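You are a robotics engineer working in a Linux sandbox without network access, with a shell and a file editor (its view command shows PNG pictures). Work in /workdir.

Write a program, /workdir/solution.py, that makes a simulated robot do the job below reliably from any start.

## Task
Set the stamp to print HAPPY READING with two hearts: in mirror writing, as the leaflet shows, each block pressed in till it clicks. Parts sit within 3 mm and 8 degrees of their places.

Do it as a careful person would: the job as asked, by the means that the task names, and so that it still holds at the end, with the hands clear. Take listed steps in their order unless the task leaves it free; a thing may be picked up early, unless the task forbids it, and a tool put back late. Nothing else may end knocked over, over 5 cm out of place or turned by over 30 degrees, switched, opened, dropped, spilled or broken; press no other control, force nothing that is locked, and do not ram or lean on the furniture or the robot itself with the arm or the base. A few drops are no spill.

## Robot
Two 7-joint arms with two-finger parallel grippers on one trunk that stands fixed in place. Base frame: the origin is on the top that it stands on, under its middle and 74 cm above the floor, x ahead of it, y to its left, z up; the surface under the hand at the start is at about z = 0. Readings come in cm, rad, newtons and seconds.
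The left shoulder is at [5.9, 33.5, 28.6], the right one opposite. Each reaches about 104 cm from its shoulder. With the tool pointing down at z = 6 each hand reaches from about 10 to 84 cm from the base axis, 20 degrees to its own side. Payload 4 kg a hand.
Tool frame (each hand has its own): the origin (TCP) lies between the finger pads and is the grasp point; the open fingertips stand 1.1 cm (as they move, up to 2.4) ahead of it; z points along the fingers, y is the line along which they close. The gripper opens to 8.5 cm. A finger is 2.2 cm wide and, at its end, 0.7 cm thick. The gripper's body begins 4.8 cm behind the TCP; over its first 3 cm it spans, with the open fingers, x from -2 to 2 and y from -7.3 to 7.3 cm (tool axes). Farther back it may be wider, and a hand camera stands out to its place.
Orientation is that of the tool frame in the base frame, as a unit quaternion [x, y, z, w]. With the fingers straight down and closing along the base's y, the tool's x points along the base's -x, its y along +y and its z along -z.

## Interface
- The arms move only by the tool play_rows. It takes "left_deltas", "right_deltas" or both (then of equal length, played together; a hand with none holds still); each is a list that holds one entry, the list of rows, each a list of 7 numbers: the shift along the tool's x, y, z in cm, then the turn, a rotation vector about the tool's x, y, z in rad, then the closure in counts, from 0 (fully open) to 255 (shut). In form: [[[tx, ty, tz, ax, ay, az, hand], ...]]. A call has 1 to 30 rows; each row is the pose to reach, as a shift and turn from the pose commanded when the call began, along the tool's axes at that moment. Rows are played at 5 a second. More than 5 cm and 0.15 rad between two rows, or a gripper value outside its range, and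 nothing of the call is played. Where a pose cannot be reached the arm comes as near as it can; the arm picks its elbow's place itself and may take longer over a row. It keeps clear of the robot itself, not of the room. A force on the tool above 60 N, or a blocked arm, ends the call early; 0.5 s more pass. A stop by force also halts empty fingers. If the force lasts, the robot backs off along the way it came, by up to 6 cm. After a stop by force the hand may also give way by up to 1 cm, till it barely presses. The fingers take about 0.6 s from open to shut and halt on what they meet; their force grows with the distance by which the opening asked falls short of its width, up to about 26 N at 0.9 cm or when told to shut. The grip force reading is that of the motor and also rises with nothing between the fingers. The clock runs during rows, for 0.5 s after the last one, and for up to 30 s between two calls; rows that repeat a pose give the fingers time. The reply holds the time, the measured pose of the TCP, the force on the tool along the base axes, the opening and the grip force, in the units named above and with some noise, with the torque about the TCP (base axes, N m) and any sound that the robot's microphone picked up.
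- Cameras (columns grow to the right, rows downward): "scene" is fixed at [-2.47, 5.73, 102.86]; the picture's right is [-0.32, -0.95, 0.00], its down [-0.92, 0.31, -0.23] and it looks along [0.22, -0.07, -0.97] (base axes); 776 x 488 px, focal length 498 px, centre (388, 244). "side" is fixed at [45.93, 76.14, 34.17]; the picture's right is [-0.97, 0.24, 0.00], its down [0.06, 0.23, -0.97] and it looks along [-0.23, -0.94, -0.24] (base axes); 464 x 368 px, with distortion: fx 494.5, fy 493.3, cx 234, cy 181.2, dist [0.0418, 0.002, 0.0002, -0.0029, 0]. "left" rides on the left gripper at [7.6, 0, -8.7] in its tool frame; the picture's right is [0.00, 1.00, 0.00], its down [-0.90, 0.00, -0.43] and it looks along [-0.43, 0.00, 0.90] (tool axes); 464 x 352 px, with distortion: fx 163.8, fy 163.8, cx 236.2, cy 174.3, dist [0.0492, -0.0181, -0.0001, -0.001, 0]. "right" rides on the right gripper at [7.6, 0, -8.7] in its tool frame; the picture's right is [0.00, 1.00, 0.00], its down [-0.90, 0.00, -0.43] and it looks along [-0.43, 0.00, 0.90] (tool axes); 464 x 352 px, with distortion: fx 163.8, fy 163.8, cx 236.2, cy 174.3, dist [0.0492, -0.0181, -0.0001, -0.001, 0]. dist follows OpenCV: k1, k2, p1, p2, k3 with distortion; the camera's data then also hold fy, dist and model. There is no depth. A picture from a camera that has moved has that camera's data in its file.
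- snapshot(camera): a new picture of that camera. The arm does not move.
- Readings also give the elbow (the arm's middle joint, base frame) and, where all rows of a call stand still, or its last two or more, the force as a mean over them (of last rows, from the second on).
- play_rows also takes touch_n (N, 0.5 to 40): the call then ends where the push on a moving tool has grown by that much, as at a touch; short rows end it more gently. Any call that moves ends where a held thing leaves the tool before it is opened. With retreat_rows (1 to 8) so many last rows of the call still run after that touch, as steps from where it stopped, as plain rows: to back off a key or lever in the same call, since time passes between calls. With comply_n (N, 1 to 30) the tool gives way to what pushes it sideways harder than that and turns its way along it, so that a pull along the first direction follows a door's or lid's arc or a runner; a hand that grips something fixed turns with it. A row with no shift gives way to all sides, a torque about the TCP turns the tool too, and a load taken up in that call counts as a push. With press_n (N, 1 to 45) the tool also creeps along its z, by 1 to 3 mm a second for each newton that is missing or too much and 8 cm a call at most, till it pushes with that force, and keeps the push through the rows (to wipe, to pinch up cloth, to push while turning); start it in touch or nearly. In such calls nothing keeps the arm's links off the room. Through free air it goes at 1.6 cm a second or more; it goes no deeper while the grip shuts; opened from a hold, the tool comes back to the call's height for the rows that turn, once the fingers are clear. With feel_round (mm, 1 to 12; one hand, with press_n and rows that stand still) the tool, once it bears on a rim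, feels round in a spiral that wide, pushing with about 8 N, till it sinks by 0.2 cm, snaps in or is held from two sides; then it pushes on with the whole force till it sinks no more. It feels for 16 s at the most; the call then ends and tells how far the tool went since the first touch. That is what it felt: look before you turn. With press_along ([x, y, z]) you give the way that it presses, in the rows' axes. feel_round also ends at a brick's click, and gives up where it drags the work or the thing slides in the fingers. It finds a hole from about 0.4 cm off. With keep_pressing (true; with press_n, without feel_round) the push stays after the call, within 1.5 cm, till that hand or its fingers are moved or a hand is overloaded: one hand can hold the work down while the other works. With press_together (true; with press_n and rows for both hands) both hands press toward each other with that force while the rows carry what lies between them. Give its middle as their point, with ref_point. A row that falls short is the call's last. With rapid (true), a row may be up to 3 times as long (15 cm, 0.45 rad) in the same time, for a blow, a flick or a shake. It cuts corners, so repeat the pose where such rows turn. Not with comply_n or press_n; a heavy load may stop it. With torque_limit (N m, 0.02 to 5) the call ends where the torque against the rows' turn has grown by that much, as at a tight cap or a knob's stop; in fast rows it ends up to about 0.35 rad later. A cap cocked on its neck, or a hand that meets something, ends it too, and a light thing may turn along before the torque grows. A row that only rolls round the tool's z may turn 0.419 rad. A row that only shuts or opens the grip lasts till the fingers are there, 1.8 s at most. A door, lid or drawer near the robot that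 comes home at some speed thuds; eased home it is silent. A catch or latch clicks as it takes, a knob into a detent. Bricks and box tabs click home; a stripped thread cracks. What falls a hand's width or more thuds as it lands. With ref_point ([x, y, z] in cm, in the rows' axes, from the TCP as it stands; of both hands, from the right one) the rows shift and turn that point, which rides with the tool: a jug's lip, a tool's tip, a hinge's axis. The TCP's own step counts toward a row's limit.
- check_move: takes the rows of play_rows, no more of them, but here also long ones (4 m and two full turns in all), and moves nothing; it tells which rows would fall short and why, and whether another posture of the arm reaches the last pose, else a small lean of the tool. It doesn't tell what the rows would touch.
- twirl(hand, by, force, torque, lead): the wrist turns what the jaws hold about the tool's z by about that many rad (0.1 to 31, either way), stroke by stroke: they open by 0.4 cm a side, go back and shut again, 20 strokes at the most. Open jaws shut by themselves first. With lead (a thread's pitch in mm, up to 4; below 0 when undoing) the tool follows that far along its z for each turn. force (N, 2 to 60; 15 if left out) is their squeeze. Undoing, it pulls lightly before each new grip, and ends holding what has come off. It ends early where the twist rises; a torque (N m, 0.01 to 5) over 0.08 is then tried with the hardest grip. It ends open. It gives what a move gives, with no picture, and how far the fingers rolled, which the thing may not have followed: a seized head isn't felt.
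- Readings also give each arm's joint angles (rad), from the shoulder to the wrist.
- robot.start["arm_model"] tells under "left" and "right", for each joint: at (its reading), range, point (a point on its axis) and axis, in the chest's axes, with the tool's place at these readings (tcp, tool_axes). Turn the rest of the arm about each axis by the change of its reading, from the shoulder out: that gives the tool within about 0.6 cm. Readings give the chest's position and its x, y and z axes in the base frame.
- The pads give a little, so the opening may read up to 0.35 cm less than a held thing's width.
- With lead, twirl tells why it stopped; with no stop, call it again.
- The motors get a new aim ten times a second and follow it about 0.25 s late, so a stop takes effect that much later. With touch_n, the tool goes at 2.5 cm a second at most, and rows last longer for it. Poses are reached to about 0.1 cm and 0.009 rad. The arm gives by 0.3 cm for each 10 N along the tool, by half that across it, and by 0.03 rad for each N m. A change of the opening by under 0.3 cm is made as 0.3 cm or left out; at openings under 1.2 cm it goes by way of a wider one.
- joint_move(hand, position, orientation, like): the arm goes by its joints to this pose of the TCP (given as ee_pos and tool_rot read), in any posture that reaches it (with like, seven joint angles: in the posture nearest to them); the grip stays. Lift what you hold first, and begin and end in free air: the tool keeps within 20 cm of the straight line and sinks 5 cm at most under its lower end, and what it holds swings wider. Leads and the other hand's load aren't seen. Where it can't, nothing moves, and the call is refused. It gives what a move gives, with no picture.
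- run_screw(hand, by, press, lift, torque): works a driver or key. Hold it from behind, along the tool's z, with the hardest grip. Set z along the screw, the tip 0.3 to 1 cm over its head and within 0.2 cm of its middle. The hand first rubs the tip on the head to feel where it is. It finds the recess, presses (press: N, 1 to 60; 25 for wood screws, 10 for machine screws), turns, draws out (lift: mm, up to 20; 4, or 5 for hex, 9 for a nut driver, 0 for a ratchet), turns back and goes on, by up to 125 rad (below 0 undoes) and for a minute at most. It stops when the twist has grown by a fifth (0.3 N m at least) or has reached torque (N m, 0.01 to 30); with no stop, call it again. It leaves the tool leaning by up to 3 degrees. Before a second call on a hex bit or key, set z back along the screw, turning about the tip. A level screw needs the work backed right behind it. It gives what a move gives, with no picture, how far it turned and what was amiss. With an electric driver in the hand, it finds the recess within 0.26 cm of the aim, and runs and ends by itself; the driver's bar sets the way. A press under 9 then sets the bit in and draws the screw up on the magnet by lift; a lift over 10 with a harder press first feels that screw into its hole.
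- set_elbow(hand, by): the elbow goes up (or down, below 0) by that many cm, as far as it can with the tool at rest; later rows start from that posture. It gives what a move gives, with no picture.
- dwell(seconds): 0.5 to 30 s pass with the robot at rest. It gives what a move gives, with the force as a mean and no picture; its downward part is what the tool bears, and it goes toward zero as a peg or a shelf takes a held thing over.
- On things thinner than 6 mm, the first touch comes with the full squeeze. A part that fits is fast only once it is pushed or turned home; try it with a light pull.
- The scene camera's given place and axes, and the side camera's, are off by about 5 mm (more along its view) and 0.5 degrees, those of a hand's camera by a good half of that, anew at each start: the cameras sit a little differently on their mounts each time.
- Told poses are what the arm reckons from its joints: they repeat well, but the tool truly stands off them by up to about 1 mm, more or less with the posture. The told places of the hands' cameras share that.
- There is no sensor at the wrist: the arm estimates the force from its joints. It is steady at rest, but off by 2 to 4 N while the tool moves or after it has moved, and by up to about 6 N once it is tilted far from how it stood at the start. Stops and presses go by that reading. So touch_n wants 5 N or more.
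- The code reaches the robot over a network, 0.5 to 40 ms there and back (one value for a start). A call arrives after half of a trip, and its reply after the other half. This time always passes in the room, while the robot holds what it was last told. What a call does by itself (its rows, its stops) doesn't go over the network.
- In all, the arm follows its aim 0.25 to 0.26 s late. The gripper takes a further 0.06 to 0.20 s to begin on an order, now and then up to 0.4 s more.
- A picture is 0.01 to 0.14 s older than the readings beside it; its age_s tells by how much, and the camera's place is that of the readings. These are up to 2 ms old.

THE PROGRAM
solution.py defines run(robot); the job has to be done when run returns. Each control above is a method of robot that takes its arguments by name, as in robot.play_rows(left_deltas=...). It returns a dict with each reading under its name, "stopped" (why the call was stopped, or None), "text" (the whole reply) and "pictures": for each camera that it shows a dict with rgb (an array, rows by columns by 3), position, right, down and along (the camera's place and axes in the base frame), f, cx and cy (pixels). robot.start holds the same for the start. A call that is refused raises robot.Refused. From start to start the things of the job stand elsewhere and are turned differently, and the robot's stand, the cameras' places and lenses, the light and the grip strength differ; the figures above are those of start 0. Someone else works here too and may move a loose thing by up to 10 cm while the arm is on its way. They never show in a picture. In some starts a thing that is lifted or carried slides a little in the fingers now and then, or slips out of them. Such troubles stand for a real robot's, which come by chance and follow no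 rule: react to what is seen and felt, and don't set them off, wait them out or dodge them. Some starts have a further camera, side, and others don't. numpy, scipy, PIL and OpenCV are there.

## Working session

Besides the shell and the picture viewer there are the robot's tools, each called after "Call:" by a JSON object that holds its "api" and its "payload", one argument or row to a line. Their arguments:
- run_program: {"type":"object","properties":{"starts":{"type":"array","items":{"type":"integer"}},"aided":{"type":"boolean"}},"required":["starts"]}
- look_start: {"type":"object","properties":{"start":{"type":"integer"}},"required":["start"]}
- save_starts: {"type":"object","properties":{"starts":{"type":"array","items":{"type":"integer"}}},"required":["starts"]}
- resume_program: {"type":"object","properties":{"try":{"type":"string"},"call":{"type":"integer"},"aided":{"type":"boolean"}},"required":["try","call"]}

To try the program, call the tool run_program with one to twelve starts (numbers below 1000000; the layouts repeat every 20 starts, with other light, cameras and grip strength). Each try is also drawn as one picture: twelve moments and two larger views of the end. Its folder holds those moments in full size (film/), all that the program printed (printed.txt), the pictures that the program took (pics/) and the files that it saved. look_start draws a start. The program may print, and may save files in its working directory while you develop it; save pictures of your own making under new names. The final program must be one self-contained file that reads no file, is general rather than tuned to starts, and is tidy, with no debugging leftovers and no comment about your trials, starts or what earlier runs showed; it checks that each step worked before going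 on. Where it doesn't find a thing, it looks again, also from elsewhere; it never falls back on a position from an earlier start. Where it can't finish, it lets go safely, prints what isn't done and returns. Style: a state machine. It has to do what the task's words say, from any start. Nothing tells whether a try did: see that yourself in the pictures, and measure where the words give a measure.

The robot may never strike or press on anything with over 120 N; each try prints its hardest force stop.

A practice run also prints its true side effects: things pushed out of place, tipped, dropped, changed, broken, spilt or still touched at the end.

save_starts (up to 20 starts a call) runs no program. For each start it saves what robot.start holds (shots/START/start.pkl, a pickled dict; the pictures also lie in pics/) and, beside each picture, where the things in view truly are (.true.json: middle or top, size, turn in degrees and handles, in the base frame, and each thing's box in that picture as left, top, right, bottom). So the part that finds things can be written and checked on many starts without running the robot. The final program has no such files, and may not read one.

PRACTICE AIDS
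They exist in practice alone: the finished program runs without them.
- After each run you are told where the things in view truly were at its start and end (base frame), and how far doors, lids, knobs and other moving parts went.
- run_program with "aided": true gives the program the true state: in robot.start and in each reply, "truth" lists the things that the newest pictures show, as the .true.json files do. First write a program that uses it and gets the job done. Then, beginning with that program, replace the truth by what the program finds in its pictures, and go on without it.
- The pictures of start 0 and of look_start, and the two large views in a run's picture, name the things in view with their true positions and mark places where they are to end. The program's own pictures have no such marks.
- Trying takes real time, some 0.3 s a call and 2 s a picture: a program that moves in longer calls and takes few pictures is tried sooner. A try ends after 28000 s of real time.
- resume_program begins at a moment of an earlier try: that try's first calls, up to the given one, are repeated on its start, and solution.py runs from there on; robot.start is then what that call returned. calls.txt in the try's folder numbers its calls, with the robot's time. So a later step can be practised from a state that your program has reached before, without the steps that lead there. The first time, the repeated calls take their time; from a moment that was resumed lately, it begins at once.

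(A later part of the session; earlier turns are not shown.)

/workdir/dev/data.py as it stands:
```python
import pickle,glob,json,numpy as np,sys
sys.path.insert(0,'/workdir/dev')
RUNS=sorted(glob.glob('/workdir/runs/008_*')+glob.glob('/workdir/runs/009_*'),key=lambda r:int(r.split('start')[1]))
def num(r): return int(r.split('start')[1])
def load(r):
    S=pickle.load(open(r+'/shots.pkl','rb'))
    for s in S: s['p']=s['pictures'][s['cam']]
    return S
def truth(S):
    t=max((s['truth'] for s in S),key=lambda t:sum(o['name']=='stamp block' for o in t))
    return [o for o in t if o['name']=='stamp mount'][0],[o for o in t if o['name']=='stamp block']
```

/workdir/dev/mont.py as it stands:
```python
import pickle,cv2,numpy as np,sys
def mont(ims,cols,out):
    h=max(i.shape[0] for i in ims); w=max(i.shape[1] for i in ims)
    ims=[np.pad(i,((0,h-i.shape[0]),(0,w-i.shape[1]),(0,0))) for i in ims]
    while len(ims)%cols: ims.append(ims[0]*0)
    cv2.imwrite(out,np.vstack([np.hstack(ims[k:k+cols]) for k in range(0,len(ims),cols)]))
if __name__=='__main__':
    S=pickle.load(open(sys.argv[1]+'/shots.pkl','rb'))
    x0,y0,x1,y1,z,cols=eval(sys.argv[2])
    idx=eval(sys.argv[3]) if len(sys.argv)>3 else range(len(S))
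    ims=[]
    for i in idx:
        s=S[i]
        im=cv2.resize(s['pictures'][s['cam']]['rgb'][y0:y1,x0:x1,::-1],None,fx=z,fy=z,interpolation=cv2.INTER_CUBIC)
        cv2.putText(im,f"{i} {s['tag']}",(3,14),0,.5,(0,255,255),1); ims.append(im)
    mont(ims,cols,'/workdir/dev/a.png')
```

```bash
cd /workdir && cat src/70_plan* && sed -n 1,250p src/80_job*
```

```text
# ---------------------------------------------------------------- choosing a grip and a place

WOOD_MIDDLE = WOOD[0].pose[:3, 3]
APPROACH = 4.5
STEEPEST = np.cos(np.radians(62))

Grip = namedtuple("Grip", "tool axis width opening angle cost")     # the tool's pose in the block's frame
Plan = namedtuple("Plan", "cost hand grip posture in_seat rest")    # it ends in the seat or else put to rest


def possible_grips():
    """All ways to take a block by two of its wooden sides, the firmest being the cheapest."""
    grips = []
    for quarter, angle, depth, shift in itertools.product(range(4), range(-165, 181, 15), (-0.1, 0.25, 0.6),
                                                          (0, 0.25, -0.25, 0.6, -0.6, 1.2, -1.2)):
        rotation = spin(Z, quarter * np.pi / 2) @ TOOL_DOWN @ spin(Y, np.radians(angle))
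        axis, width = (X, BLOCK[0]) if quarter % 2 else (Y, BLOCK[1])
        side = grid(steps(1.0, 0.1), steps(0.6, 0.1)).reshape(-1, 2) @ [np.cross(axis, Z), Z] @ rotation
        area = 0.01 * ((np.abs(side[:, 0] - shift) < 1.1) & (side[:, 2] < depth)).sum()
        if area > 0.6:
            tool = frame(WOOD_MIDDLE, rotation) @ frame((shift, 0, depth - fingertip(width)))
            cost = 2.5 / area + 0.6 * abs(shift)
            grips += [Grip(tool, axis, width, width + 1.9, angle, cost), Grip(tool, axis, width, width + 0.8, angle, cost + 1)]
    return grips


GRIPS = possible_grips()
GRIP_TOOLS = np.array([grip.tool for grip in GRIPS])


def backed_off(poses):
    return poses @ frame(-APPROACH * Z)


def clearance(hand, poses, grip, things, opening):
    """The least room around the fingers while they come, shut or open, and go, at each pose."""
    tries = ((poses, grip.width), (poses, opening), (poses @ frame(-1.5 * Z), opening), (backed_off(poses), opening))
    return np.min([hand.room(pose, gripper_skin(round(width, 1)), things) for pose, width in tries], 0)


def workable_grips(hand, block, upright_only):
    """The grips by which this hand can take the block where it lies, with their costs and postures."""
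    tools = block.pose @ GRIP_TOOLS
    usable = (-tools[:, 2, 2] > STEEPEST) & (np.abs(tools[:, 2, 1]) < 0.5)
    things = [box for box in hand.cell.things(block) if gap(block.pose[None, :3, 3], [box], 20)[0] < 18]
    kinds = {}
    for k in np.flatnonzero(usable):
        if not upright_only or (GRIPS[k].angle == 0 and GRIPS[k].axis is Y):
            kinds.setdefault((*tools[k, :3, :3].round(3).ravel(), GRIPS[k].opening), []).append(k)
    options = []
    for members in kinds.values():
        poses, grip = tools[members], GRIPS[members[0]]
        postures, reach = hand.postures(np.array([[backed_off(poses[0]), poses[0], shifted(poses[0], APPROACH * Z)]]))
        if np.isfinite(reach[0]):
            room = clearance(hand, poses, grip, things, grip.opening)
            cost = reach[0] + 0.25 * hand.effort(postures[0]) + 3 * (1 + poses[0, 2, 2]) + 5 * np.maximum(0, 0.5 - room)
            for failed in hand.cell.failed_tools:
                cost += 4 * (np.abs(difference(failed, poses)) < [0.5, 0.5, 0.5, 0.1, 0.1, 0.1]).all(1)
            options += [(cost[n] + GRIPS[k].cost, GRIPS[k], postures[0]) for n, k in enumerate(members) if room[n] > 0.17]
    return sorted(options, key=lambda option: option[0])


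def hover_above(tool):
    return shifted(tool, (CLEAR_HEIGHT - MOUNT_TOP + PEG[2]) * Z)


def plan_setting(hand, block, slot):
    """The best way for this hand to take an upright block straight to its socket."""
    cell, plans = hand.cell, []
    options = workable_grips(hand, block, True)
    for turn in (0, np.pi)[:1 + (block.label in REVERSIBLE)] if options else ():
        in_seat = level(0, 0, 0, turn)
        tools = np.array([cell.seat(slot) @ in_seat @ grip.tool for _, grip, _ in options])
        postures, reach = hand.postures(np.stack([hover_above(tools), tools], 1))
        for (cost, grip, posture), tool, goal_posture, goal_cost in zip(options, tools, postures, reach):
            room = clearance(hand, tool[None], grip, cell.things(block), grip.width + 0.8)[0]
            if np.isfinite(goal_cost) and room > 0.05:
                cost += goal_cost + 0.2 * np.abs(goal_posture - posture).max() + 6 * max(0, 0.3 - room)
                plans.append(Plan(cost, hand, grip, posture, in_seat, None))
    return min(plans, key=lambda plan: plan.cost, default=None)


def free_spots(cell, block, count=5):
    """Some places on the mat with much room around them, within easy reach of both arms."""
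    spots = place(cell.mat, grid(steps(28, 2), np.arange(-12, 8, 2.0), [0]).reshape(-1, 3))
    room = gap(spots + Z, cell.things(block)[2:], 9.0)
    worth = room - 0.12 * np.abs(spots[:, 1]) - 0.3 * np.maximum(0, 26 - spots[:, 0]) - 100 * (room < 3.5)
    chosen = []
    for _ in range(count):
        chosen.append(spots[worth.argmax()])
        worth -= 20 * (length(spots - chosen[-1]) < 9)
    return np.array(chosen)


def plan_putting(hand, grip, rotation, spots, posture, block=None):
    """The cost, the block's pose and the arm's posture for the best way to put a block down turned like this."""
    yaws = spin(Z, np.radians(np.arange(0, 360, 30)))
    goals = np.concatenate([resting(yaws @ rotation, spot) for spot in spots])
    tools, things = goals @ grip.tool, hand.cell.things(block)
    postures, cost = hand.postures(np.stack([shifted(tools, APPROACH * Z), tools, backed_off(tools)], 1))
    room = np.minimum(clearance(hand, tools, grip, things[2:], grip.width + 0.8),
                      gap(place(goals, BLOCK_SKIN), things[2:]).min(1))
    cost += 0.4 * np.abs(postures - posture).max(1) + 2 * np.maximum(0, 1.5 - room) + np.repeat(range(len(spots)), len(yaws)) / 4
    cost[room < 0.6] = np.inf
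    return cost.min(), goals[cost.argmin()], postures[cost.argmin()]


def rest_options(grip):
    """How a block in this grip can be put down: the quarter turns that it is then from upright, and its rotation."""
    for quarters in (0, 1, -1, 2):
        rotation = spin(grip.axis, quarters * np.pi / 2)
        tool = resting(rotation, np.zeros(3)) @ grip.tool
        if -tool[2, 2] > STEEPEST and place(tool, gripper_skin(round(grip.width, 1)))[:, 2].min() > 0.2:
            yield abs(quarters), rotation, tool


def plan_staging(hand, block):
    """The best way for this hand to move a block to a free place, as near to upright as it can."""
    moves, spots = [], free_spots(hand.cell, block)
    for cost, grip, posture in workable_grips(hand, block, False):
        moves += [(cost + 12 * quarters + 3 * (1 + tool[2, 2]), grip, posture, rotation)
                  for quarters, rotation, tool in rest_options(grip)]
    tried, plans = set(), []
    for cost, grip, posture, rotation in sorted(moves, key=lambda move: move[0]):
        kind = tuple((rotation @ grip.tool[:3, :3]).round(2).ravel())
        if kind not in tried and len(plans) < 3:
            tried.add(kind)
            goal_cost = plan_putting(hand, grip, rotation, spots, posture, block)[0]
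            if np.isfinite(goal_cost):
                plans.append(Plan(cost + goal_cost + 10, hand, grip, posture, None, rotation))
    return min(plans, key=lambda plan: plan.cost, default=None)


# ---------------------------------------------------------------- the job

MOST_MISHAPS = 60
MOST_MISHAPS = 20  #DBG
MOST_TRIES = 14          # for one socket


class Job:
    """The state machine. Each state is a method that returns the next; a mishap leads to recover."""

    def __init__(self, robot):
        self.robot, self.cell = robot, Cell(robot.start)
        CELL.append(self.cell)  #DBG
        self.hands = [Hand(name, robot, self.cell) for name in ("left", "right")]
        self.hands[0].other, self.hands[1].other = self.hands[::-1]
        self.hand = self.hands[0]
        self.uncalibrated = list(self.hands)
        self.slot = self.block = self.plan = None
        self.views = []                  # of the block that is being taken
        self.search_eyes = []            # where the camera has searched from
        self.searches, self.tries, self.regrips = Counter(), Counter(), Counter()     # by socket
        self.clicks = 0                  # heard before the block went in
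        self.unconfirmed = False         # a block has been let go in its socket, but not been seen there
        self.unpressed = set()           # sockets whose block has not clicked

    def run(self):
        state, mishaps = self.locate, 0
        while state is not None:
            log(state.__name__, self.hand.name, self.slot)  #DBG
            try:
                state = state()
            except (Mishap, self.robot.Refused) as mishap:
                print(f"{state.__name__}: {mishap}")
                log('MISHAP', mishap); dump(self, f'{state.__name__}: {mishap}')  #DBG
                mishaps += 1
                state = self.recover if mishaps < MOST_MISHAPS else None
        self.finish()

    # ------------------------------------------------------------ looking

    def use(self, hand):
        self.hand = hand.other
        hand.other.park()
        self.hand = hand

    def see(self):
        """Take a picture with the working hand and note what it shows."""
        view, held = self.hand.snapshot(), self.hand.load_boxes()
        if self.cell.shows_mount(view, held) and self.cell.track_mount(view, held) is None:
            raise Mishap("the mount is not where it was")
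        return view, self.cell.observe(view, held)

    def look(self, point, height, earlier=(), hands=None):
        self.go_above(point, height, earlier, hands)
        return self.see()

    def go_above(self, point, height, earlier, hands):
        """Bring a camera to where it sees the point from above, with the hand that gets there best."""
        options = [(cost + 1.5 * (hand is not self.hand), hand, pose, posture)
                   for hand in hands or self.hands for cost, pose, posture in hand.viewpoints(point, height, earlier)[:3]]
        for _, hand, pose, posture in sorted(options, key=lambda option: option[0]):
            self.use(hand)
            try:
                hand.travel(pose, posture, FULLY_OPEN if hand.load is None else None)
            except NoWay:
                continue
            return
        raise Mishap("no hand can look there")

    def scene_view(self, picture):
        return View(picture, told_pose(picture), TRUNK + [box for hand in self.hands for box in hand.arm.boxes(hand.joints)])

    def locate(self):
        """Find the mat and the mount roughly; failing that, look again from higher up."""
        pictures = self.robot.start["pictures"]
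        for _ in range(3):
            views = [self.scene_view(pictures["scene"])] + [hand.view(pictures[hand.name]) for hand in self.hands]
            if self.cell.find_mat(views, 0.05):
                self.cell.mount = self.cell.spot_mount(views)
            if self.cell.mount is not None:
                self.cell.forget_search()
                return self.calibrate
            for hand in self.hands:
                hand.move(nudged(hand.aim, [-3, 3 * np.sign(hand.arm.shoulder[1]), 4, 0, 0, 0.2]))
            pictures = {name: self.robot.snapshot(camera=name)["pictures"][name] for name in ("scene", "left", "right")}
        print("The mat and the mount were not found.")
        return None

    def calibrate(self):
        """Learn how a hand's camera sits on it, from the mount seen with the wrist turned three ways."""
        hand, cell, views, marks = self.uncalibrated[0], self.cell, [], []
        self.use(hand)
        for roll in np.array([1.7, 0, -1.7]) * np.sign(hand.joints[6] + 1e-9):
            poses = frame(cell.mount[:3, 3] + 6.5 * Z, spin(Z, np.radians(np.arange(0, 360, 15))) @ TOOL_DOWN) @ frame(-2.5 * X)
            postures, cost = hand.postures(poses[:, None])
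            best = np.argmin(cost + 3 * np.abs(postures[:, 6] - roll))
            if np.isinf(cost[best]):
                poses = shifted(poses, 6 * (poses[0, :3, 3] - hand.arm.shoulder) * [1, 1, 0] / 20)
                postures, cost = hand.postures(poses[:, None])
                best = np.argmin(cost + 3 * np.abs(postures[:, 6] - roll))
            hand.travel(poses[best], postures[best], FULLY_OPEN)
            views.append(hand.snapshot())
            marks.append(cell.track_mount(views[-1], doubt=6))
            if marks[-1] is None:
                raise Mishap("the mount is not where it was seen")
        correction, mount, miss = calibrate(views, marks, level(*cell.mount[:2, 3], MOUNT_TOP, yaw_of(cell.mount)))
        log('  calibration', difference(np.eye(4), correction)[:3], '%.2f' % miss)  #DBG
        if miss > 0.4:
            raise Mishap("the views of the mount do not agree")
        hand.camera, cell.mount = hand.camera @ correction, mount
        self.uncalibrated.remove(hand)
        for view in views:
            view.pose = view.pose @ correction
        cell.find_mat(views)
        for view in views:
            cell.observe(view)
        return self.choose

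    def find_mount(self):
        """Look for the mount from several sides, and with the scene camera."""
        hand, cell, eyes = self.hand, self.cell, []
        for height in (20, 26, 17, 30):
            self.go_above(cell.mount[:3, 3], height, eyes, None if hand.load is None else [hand])
            view = self.hand.snapshot()
            if cell.track_mount(view, hand.load_boxes(), doubt=6) is not None:
                cell.observe(view, hand.load_boxes())
                return self.choose
            eyes.append(view.eye)
            guess = cell.spot_mount([view, self.scene_view(self.robot.snapshot(camera="scene")["pictures"]["scene"])])
            cell.mount = cell.mount if guess is None else guess
        raise Mishap("the mount was not found")

    def search(self):
        """Look at a part of the top that has not been seen lately, near where the wanted block was last."""
        cell = self.cell
        if not len(cell.unseen) or (self.searches[self.slot] == 0 and self.search_eyes):
            cell.forget_search()
        self.searches[self.slot] += 1
        clue = cell.last_seen.get(TEXT[self.slot]) if cell.seated or self.tries else None
        worth = (length(cell.unseen[:, None] - cell.unseen) < 12).sum(1) - 0.2 * length(cell.unseen - self.hand.pose[:3, 3])
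        worth -= 0.5 * length(cell.unseen - cell.mat[:3, 3] + 8 * X) if clue is None else 2 * length(cell.unseen - clue)
        point = cell.unseen[worth.argmax()]
        cell.unseen = cell.unseen[length(cell.unseen - point) > 5]
        view, _ = self.look(point, 23, self.search_eyes)
        self.search_eyes.append(view.eye)
        cell.find_mat([view])
        log('  search', point, len(cell.loose), ''.join(b.label or '?' for b in cell.loose))  #DBG
        return self.choose

    # ------------------------------------------------------------ taking a block

    def choose(self):
        """Take up what is unfinished; else decide on the next socket, and on the block to handle for it."""
        cell = self.cell
        for unfinished, state in ((cell.mount_is_lost, self.find_mount), (self.uncalibrated, self.calibrate),
                                  (self.hand.load is not None, self.carry), (self.unconfirmed, self.confirm)):
            if unfinished:
                return state
        open_slots = [slot for slot in range(len(TEXT))
                      if slot not in cell.seated and self.tries[slot] < MOST_TRIES and self.searches[slot] < 45]
        if not open_slots:
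            return self.review
        self.slot = open_slots[0]
        if len(cell.loose) + len(cell.seated) < len(TEXT) and len(self.search_eyes) < 8 and not self.tries:
            return self.search
        on_mount = [block for block in cell.loose if within(cell.mount, MOUNT, block.pose[:3, 3], 0.3)]
        wanted = [block for block in cell.loose if block.label == TEXT[self.slot]]
        unread = [block for block in cell.loose if block.label is None]
        if not (on_mount or wanted or unread):
            return self.search
        self.block = min(on_mount or wanted or unread, key=lambda block: apart(block.pose, cell.mount)
                         + 30 * sum(apart(block.pose, tool) < 4 for tool in cell.failed_tools))
        return self.inspect

    def best_plan(self, block):
        """Straight to the socket if the block is the wanted one and can go there, or else to a free place."""
        for wanted in (True, False):
            if wanted and block.label != TEXT[self.slot]:
                continue
            plans = [plan_setting(hand, block, self.slot) if wanted else plan_staging(hand, block) for hand in self.hands]
            if any(plans):
                return min(filter(None, plans), key=lambda plan: plan.cost + 1.5 * (plan.hand is not self.hand))
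        return None

    def spot_block(self, view, seen):
        """Take the block that the picture shows at the chosen one's place as the chosen one."""
        point = self.block.pose[:3, 3]
        there = [block for block in seen if in_line(view, block.pose[:3, 3], point, 2.2)]
        block = min(there, key=lambda block: length(view.at_height(block.pose[:3, 3], point[2]) - point), default=None)
        self.cell.replace(self.cell.nearest(point if block is None else block.pose[:3, 3], 1.4), block)
        self.block = block
        return block is not None

    def others(self, rounding):
        return self.cell.stamp(rounding) + self.cell.loose_boxes(self.block, rounding)

    def update_block(self, block):
        self.cell.replace(self.block, block)
        self.block = block

    def inspect(self):
        """Look at the chosen block from straight above, from more sides if its face is not up, and plan."""
        cell, self.views = self.cell, []
        plan = self.best_plan(self.block) if self.block.label else None
        hands = [plan.hand] if plan else None
        for _ in range(3):
            view, seen = self.look(self.block.pose[:3, 3], 15, [view.eye for view in self.views], hands)
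            self.views.append(view)
            if not self.spot_block(view, seen):
                print("A block is not where it was seen.")
                self.searches[self.slot] += self.searches[self.slot] > 0
                return self.choose
            if self.block.label:
                break
            if len(self.views) > 1:
                point = self.block.pose[:3, 3]
                support = cell.support(point)
                body = fit_body(self.views, point * [1, 1, 0] + support * Z, self.others(0.15), support > MAT[2])
                log('  body %.2f tilt %.0f' % (body.match, np.degrees(np.arccos(np.clip(body.pose[2, 2], -1, 1)))), body.pose[:3, 3])  #DBG
                if body.match > (0.88 if len(self.views) < 3 else 0.7):
                    self.update_block(body)
                    break
        else:
            self.update_block(None)
            raise Mishap("what looked like a block is none")
        log('  block', self.block.label, '%.2f' % self.block.match, self.block.pose[:3, 3])  #DBG
        if self.block.label not in (None, TEXT[self.slot]) and not within(cell.mount, MOUNT, self.block.pose[:3, 3], 0.3):
            return self.choose
        return self.decide

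    def decide(self):
        """Plan the grip; where there is none, clear the nearest neighbour away first."""
        if self.tries[self.slot] >= MOST_TRIES:
            return self.choose
        self.tries[self.slot] += 1
        self.plan = self.best_plan(self.block)
        if self.plan is not None:
            log('  plan', self.plan.hand.name, 'cost %.1f' % self.plan.cost, 'set' if self.plan.rest is None else 'stage', 'angle', self.plan.grip.angle, 'open %.1f' % self.plan.grip.opening)  #DBG
            return self.approach
        self.cell.failed_tools.append(self.block.pose)
        raise Mishap("there is no way to take the block")

    def measure(self, view):
        """The chosen block's pose by the earlier pictures and this one."""
        block, views = self.block, self.views + [view]
        if block.label is None:
            support = self.cell.support(block.pose[:3, 3])
            return fit_body(views, block.pose[:3, 3] * [1, 1, 0] + support * Z, self.others(0.15), support > MAT[2])
```

```bash
cd /workdir && sed -n 251,500p src/80_job* && cat dev/lib.py
```

```text
        fits = [match_face(views[-2:], standing_on(views[-2], block, support).pose, block.label, [0.3, 0.3, 0, 0, 0, 0.1])
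                for support in SUPPORTS]
        return max(fits, key=lambda fit: fit.match)

    def approach(self):
        """Go to just short of the block, and see that it still lies as planned with room around it."""
        hand, grip, planned = self.plan.hand, self.plan.grip, self.block
        self.use(hand)
        tool = planned.pose @ grip.tool
        self.cell.failed_tools.append(tool)
        hand.travel(backed_off(tool), self.plan.posture, grip.opening, [tool, shifted(tool, APPROACH * Z)])
        view, seen = self.see()
        self.block = self.cell.nearest(planned.pose[:3, 3], 1.6)
        self.update_block(planned)
        block = self.measure(view)
        shift, turn = np.split(difference(planned.pose, block.pose), 2)
        log('  near %.2f' % block.match, shift, turn, 'z %.2f' % block.pose[2, 3])  #DBG
        if block.match < (0.8 if block.label else 0.7):
            self.cell.failed_tools.pop()
            self.spot_block(view, seen)
            raise Mishap("the block does not lie as it did")
        if block.label or length(turn) < 0.2:
            self.update_block(block)
        tool = self.block.pose @ grip.tool
        if clearance(hand, tool[None], grip, self.cell.things(self.block), grip.opening)[0] < 0.05 or not hand.can_reach(tool):
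            return self.decide
        return self.grasp

    def grasp(self):
        hand, grip, block = self.hand, self.plan.grip, self.block
        tool = block.pose @ grip.tool
        if apart(hand.aim, backed_off(tool)) > 0.2:
            hand.move(backed_off(tool))
        if hand.touch(tool, 12) > 0.35:
            raise Mishap("the fingers met something on their way")
        hand.set_opening(0.0)
        log('  width %.2f' % hand.width, 'off', difference(tool, hand.pose))  #DBG
        if abs(hand.width - BLOCK[:2].mean()) > 0.4:
            raise Mishap("the fingers did not close on the block")
        hand.load = frame((inverse(hand.pose) @ block.pose)[:3, 3] * [1, 0, 1], grip.tool[:3, :3].T)
        self.cell.replace(block)
        self.cell.failed_tools.pop()
        hand.move(shifted(hand.aim, 2.5 * Z))
        return self.carry

    # ------------------------------------------------------------ putting it down or in

    def check_hold(self):
        if self.hand.width < 1.5:
            raise Mishap("the block slipped out")

    def carry(self):
        """Bring the held block to above its socket."""
        hand = self.hand
        self.check_hold()
        if self.plan.in_seat is None:
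            return self.put_down
        tool = self.seated_tool()
        postures, cost = hand.postures(np.array([[hover_above(tool), tool]]))
        if np.isinf(cost[0]):
            return self.put_down
        hand.travel(hover_above(tool), postures[0], then=[tool])
        return self.align

    def put_down(self):
        """Put the held block on a free place of the mat."""
        hand, grip, cell = self.hand, self.plan.grip, self.cell
        self.check_hold()
        rest = np.eye(3) if self.plan.rest is None else self.plan.rest
        self.plan = self.plan._replace(in_seat=None)
        cost, goal, posture = plan_putting(hand, grip, rest, free_spots(cell, None), hand.joints)
        if np.isinf(cost):
            raise Mishap("there is no place to put the block")
        tool = goal @ inverse(hand.load)
        hand.travel(shifted(tool, APPROACH * Z), posture, then=[tool, backed_off(tool)])
        self.see()
        if hand.room(tool[None], hand.skin(), cell.things()[2:])[0] < 0.4:
            raise Mishap("the place for the block is taken")
        short = hand.touch(tool, 6)
        log('  put', goal[:3, 3], 'short %.2f' % short, 'push %.1f' % hand.push)  #DBG
        if short > 0.9:
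            raise Mishap("the block met something on its way down")
        self.check_hold()
        hand.let_go()
        hand.move(backed_off(hand.aim))
        self.block = Reading(0, None, frame(goal[:3, 3]))
        cell.replace(None, self.block)
        return self.inspect

    def seated_tool(self):
        return self.cell.seat(self.slot) @ self.plan.in_seat @ inverse(self.hand.load)

    def give_back(self, reason):
        """A mishap after which the held block is put down and taken afresh."""
        self.plan = self.plan._replace(in_seat=None)
        self.regrips[self.slot] += 1
        return Mishap(reason)

    def check_load(self, view):
        """Measure where the block sits between the fingers. One that has slid may have tipped, too."""
        hand = self.hand
        held = hand.pose @ hand.load
        reading = fit_face([view], held, self.block.label, [0.3, 0.3, 0, 0, 0, 0.1], ink_by_colour)
        shift = (reading.pose[:3, 3] - held[:3, 3]) @ hand.pose[:3, :3]
        log('  held %.2f' % reading.match, np.round(shift * 10, 2), 'mm', 'width %.2f' % hand.width)  #DBG
        if reading.match < 0.7 or length(shift) > 0.14 + 0.06 * self.regrips[self.slot]:
            raise self.give_back("the block has slid in the fingers")
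        hand.load = shifted(hand.load, 0.4 * shift[0] * X)

    def align(self):
        """See that neither the block nor the mount has moved, and bring the peg down to just above the socket."""
        hand, cell = self.hand, self.cell
        for lowered in (False, True):
            self.check_hold()
            view, planned = hand.snapshot(), self.seated_tool()
            lost = cell.track_mount(view, hand.load_boxes()) is None
            change = difference(planned, self.seated_tool())
            log('  mount', change, lost)  #DBG
            if lost or np.abs(change * [1, 1, 1, 5, 5, 5]).max() > (0.25 if lowered else 0.6):
                raise Mishap("the mount has moved")
            self.check_load(view)
            if not lowered:
                aside = -0.1 * cell.mount[:3, 0] * (self.slot - 1 in cell.seated and self.slot + 1 not in cell.seated)
                hand.steer(shifted(hover_above(self.seated_tool()), aside - 0.5 * Z))
                if hand.touch(shifted(hand.aim, (MOUNT_TOP + 1.0 - CLEAR_HEIGHT) * Z), 8) > 0.3:
                    raise self.give_back("the block met something above its socket")
        return self.insert

    def insert(self):
        """Lower the peg into the socket and press till it clicks."""
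        hand, tool = self.hand, self.seated_tool()
        self.clicks = self.cell.clicks
        for height in (0.3, 0.13):
            hand.steer(shifted(tool, (PEG[2] + height) * Z))
            log('  steer', difference(tool, hand.pose))  #DBG
        hand.move(shifted(hand.aim, -0.55 * Z), step=0.2, pressing=True)
        log('  enter', difference(tool, hand.pose), 'lag %.2f push %.1f' % (hand.pose[2, 3] - hand.aim[2, 3], hand.push))  #DBG
        if hand.pose[2, 3] - tool[2, 3] > PEG[2] - 0.25:
            hand.feel_round()
            log('  felt', difference(tool, hand.pose))  #DBG
            if hand.pose[2, 3] - tool[2, 3] > PEG[2] - 0.3:
                raise self.give_back("the peg did not find its socket")
        self.check_hold()
        self.cell.seated.add(self.slot)
        self.unpressed.add(self.slot)
        self.unconfirmed = True
        try:
            if self.cell.clicks == self.clicks:
                hand.press(17)
            log('  pressed', difference(tool, hand.pose), self.cell.clicks - self.clicks)  #DBG
        finally:
            hand.let_go()
        hand.move(hover_above(tool))
        return self.confirm

    def confirm(self):
        """See that the block sits in its socket; if it has not clicked, it is to be pressed from above."""
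        cell = self.cell
        if cell.clicks > self.clicks:
            self.unpressed.discard(self.slot)
        view, _ = self.see()
        if cell.read_seat(view, self.slot) < 0.8:
            view, _ = self.look(cell.seat(self.slot)[:3, 3], 15, hands=[self.hand])
            if cell.read_seat(view, self.slot) < 0.8:
                cell.seated.discard(self.slot)
                self.unpressed.discard(self.slot)
                self.unconfirmed = False
                cell.observe(view)
                raise Mishap("the block is not in its socket")
        self.unconfirmed = self.slot in self.unpressed
        return self.press_home if self.unconfirmed else self.choose

    def press_home(self):
        """Press on the block's face with shut fingers, harder than any click takes."""
        hand, cell = self.hand, self.cell
        seat = cell.seat(self.slot)
        tools = seat @ frame((BLOCK[2] / 2 + fingertip(0)) * Z, spin(Z, [0, np.pi]) @ TOOL_DOWN)
        postures, cost = hand.postures(np.stack([shifted(tools, 2 * Z), tools], 1))
        best = np.argmin(cost + hand.effort(postures))
        hand.travel(shifted(tools[best], 2 * Z), postures[best], 0.0, [tools[best]])
        self.see()
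        if apart(seat, cell.seat(self.slot)) > 0.3:
            raise Mishap("the mount has moved")
        hand.move(shifted(tools[best], 0.3 * Z))
        hand.press(47)
        self.unpressed.discard(self.slot)
        hand.opening = 3.0
        hand.move(shifted(tools[best], 2.5 * Z))
        return self.confirm

    # ------------------------------------------------------------ ending and recovering

    def review(self):
        """Read the whole stamp once more; a socket that does not show its block is done again."""
        cell, doubtful, eyes = self.cell, set(self.cell.seated), []
        for _ in range(3):
            if doubtful:
                view, _ = self.look(np.mean([cell.seat(slot)[:3, 3] for slot in doubtful], 0), 17, eyes)
                doubtful = {slot for slot in doubtful if cell.read_seat(view, slot) < 0.8}
                eyes.append(view.eye)
        cell.seated -= doubtful
        return self.choose if doubtful else None

    def recover(self):
        """Get clear of whatever the hand is at, and take up the job again."""
        hand, cell = self.hand, self.cell
        if cell.mount is None:
            return self.locate
        if hand.load is not None and hand.width < 1.5:
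            cell.last_seen[TEXT[self.slot]] = hand.pose[:3, 3] * [1, 1, 0]
            self.searches[self.slot] = 0
            hand.load = None
        if hand.load is None and hand.opening == 0 and hand.width > 1:
            hand.let_go()
        hand.withdraw()
        return self.choose

    def finish(self):
        """Let go of anything still held, clear the hands away, and tell what is not done."""
        steps = [self.put_down] * (self.hand.load is not None) + [self.hand.withdraw, self.hand.park]
        for step in steps if self.cell.mount is not None else ():
            try:
                step()
            except (Mishap, self.robot.Refused) as mishap:
                print(f"finish: {mishap}")
        missing = [f"{TEXT[slot]} (socket {slot + 1})" for slot in range(len(TEXT))
                   if slot not in self.cell.seated or slot in self.unpressed]
        print("Not done: " + ", ".join(missing) if missing else "The stamp is set.")


def run(robot):
    Job(robot).run()
import glob,sys,time
sys.path.insert(0,'/workdir/dev')
for _p in sorted(glob.glob('/workdir/src/*.py')): exec(compile(open(_p).read(),_p,'exec'))
from data import *
from mont import mont
np.set_printoptions(precision=3,suppress=True,linewidth=170)
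def mkview(s,corr=np.eye(4)):
    return View(s["p"],told_pose(s["p"])@corr,moved_boxes(s['pose'],finger_boxes(s["width"])+HOUSINGS[2:3],0.05) if 'pose' in s else ())
def tpose(o,z=None): return level(o['centre'][0],o['centre'][1],o['centre'][2] if z is None else z,np.radians(o['yaw']))
def bgr(v): return np.ascontiguousarray(v.rgb[:,:,::-1].astype(np.uint8))
def shot(run,n):
    s=pickle.load(open(f'/workdir/runs/{run}/s{n:03d}.pkl','rb'))
    s['p']['rgb']=cv2.imread(f'/workdir/runs/{run}/s{n:03d}.png')[:,:,::-1].copy()
    s["v"]=View(s["p"],s["pose"]@s["camera"] if "camera" in s else told_pose(s["p"])@s["corr"],moved_boxes(s['pose'],finger_boxes(s["width"])+[PALM],0.05))
    return s
def zoom(v,pt,half=30,z=10,pts=(),col=(0,255,0)):
    c=v.pixels(np.array(pt)[None])[0].round().astype(int); im=bgr(v)
    im=np.pad(im,((half,half),(half,half),(0,0)))[c[1]:c[1]+2*half,c[0]:c[0]+2*half]
    im=cv2.resize(im,None,fx=z,fy=z,interpolation=cv2.INTER_CUBIC)
    for P in pts:
        for p in v.pixels(P): cv2.circle(im,tuple(((p-c+half+.5)*z-.5).round().astype(int)),1,col,-1)
    return im
def show_marks(v,marks,pose,z=2):
    im=cv2.resize(bgr(v),None,fx=z,fy=z,interpolation=cv2.INTER_CUBIC); im=(255*(im/255.)**.7).astype(np.uint8)
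    for p,e,f in zip(marks.pixels,mark_misses(v,marks,pose),marks.weights>0): cv2.circle(im,tuple(((p+.5)*z-.5).round().astype(int)),1,(255,0,255) if not f else (0,255,0) if abs(e)<.7 else (0,0,255),-1)
    return im
class FakeRobot:
    class Refused(Exception): pass
    def __init__(s,start): s.start=start
def mkjob(layout):
    return Job(FakeRobot(pickle.load(open(f'/workdir/shots/{layout%20}/start.pkl','rb'))))
def undump(run,n):
    d=pickle.load(open(f'/workdir/runs/{run}/d{n:02d}.pkl','rb'))
    st=dict(d['start']); st['pictures']=pickle.load(open('/workdir/shots/0/start.pkl','rb'))['pictures']
    j=Job(FakeRobot(st)); vars(j.cell).update(d['cell']); j.cell.loose=[Reading(*b) for b in j.cell.loose]
    H={h.name:h for h in j.hands}
    for k,h in H.items(): vars(h).update(d['hands'][k])
    j.hand=H[d['hand']]; j.slot=d['slot']
    if d['block']: j.block=next((b for b in j.cell.loose if np.allclose(b.pose,d['block'][2])),Reading(*d['block']))
    if d['plan']: p=d['plan']; j.plan=Plan(0,H[p[0]],GRIPS[p[1]],*p[2:])
    print(d['why']); return j
log=lambda *a:print(*a)
def setarm(h,joints):
    pose=h.arm.forward(np.array(joints)[None])[0][0]
    h.cell.readings.update({h.name+'_joint angles':joints,h.name+'_ee_pos':pose[:3,3],h.name+'_tool_rot':Rotation.from_matrix(pose[:3,:3]).as_quat()}); h.aim=pose
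def from_shot(run,n):
    s=shot(run,n); j=mkjob(int(run.split('start')[1])); c=j.cell
    c.mat,c.mount,c.seated,c.loose=s['mat'],s['mount'],s['seated'],[Reading(*b) for b in s['loose']]
    for h in j.hands:
        setarm(h,s['joints'][h.name])
        if h.name==s['cam']: j.hand=h
    return j,s
```

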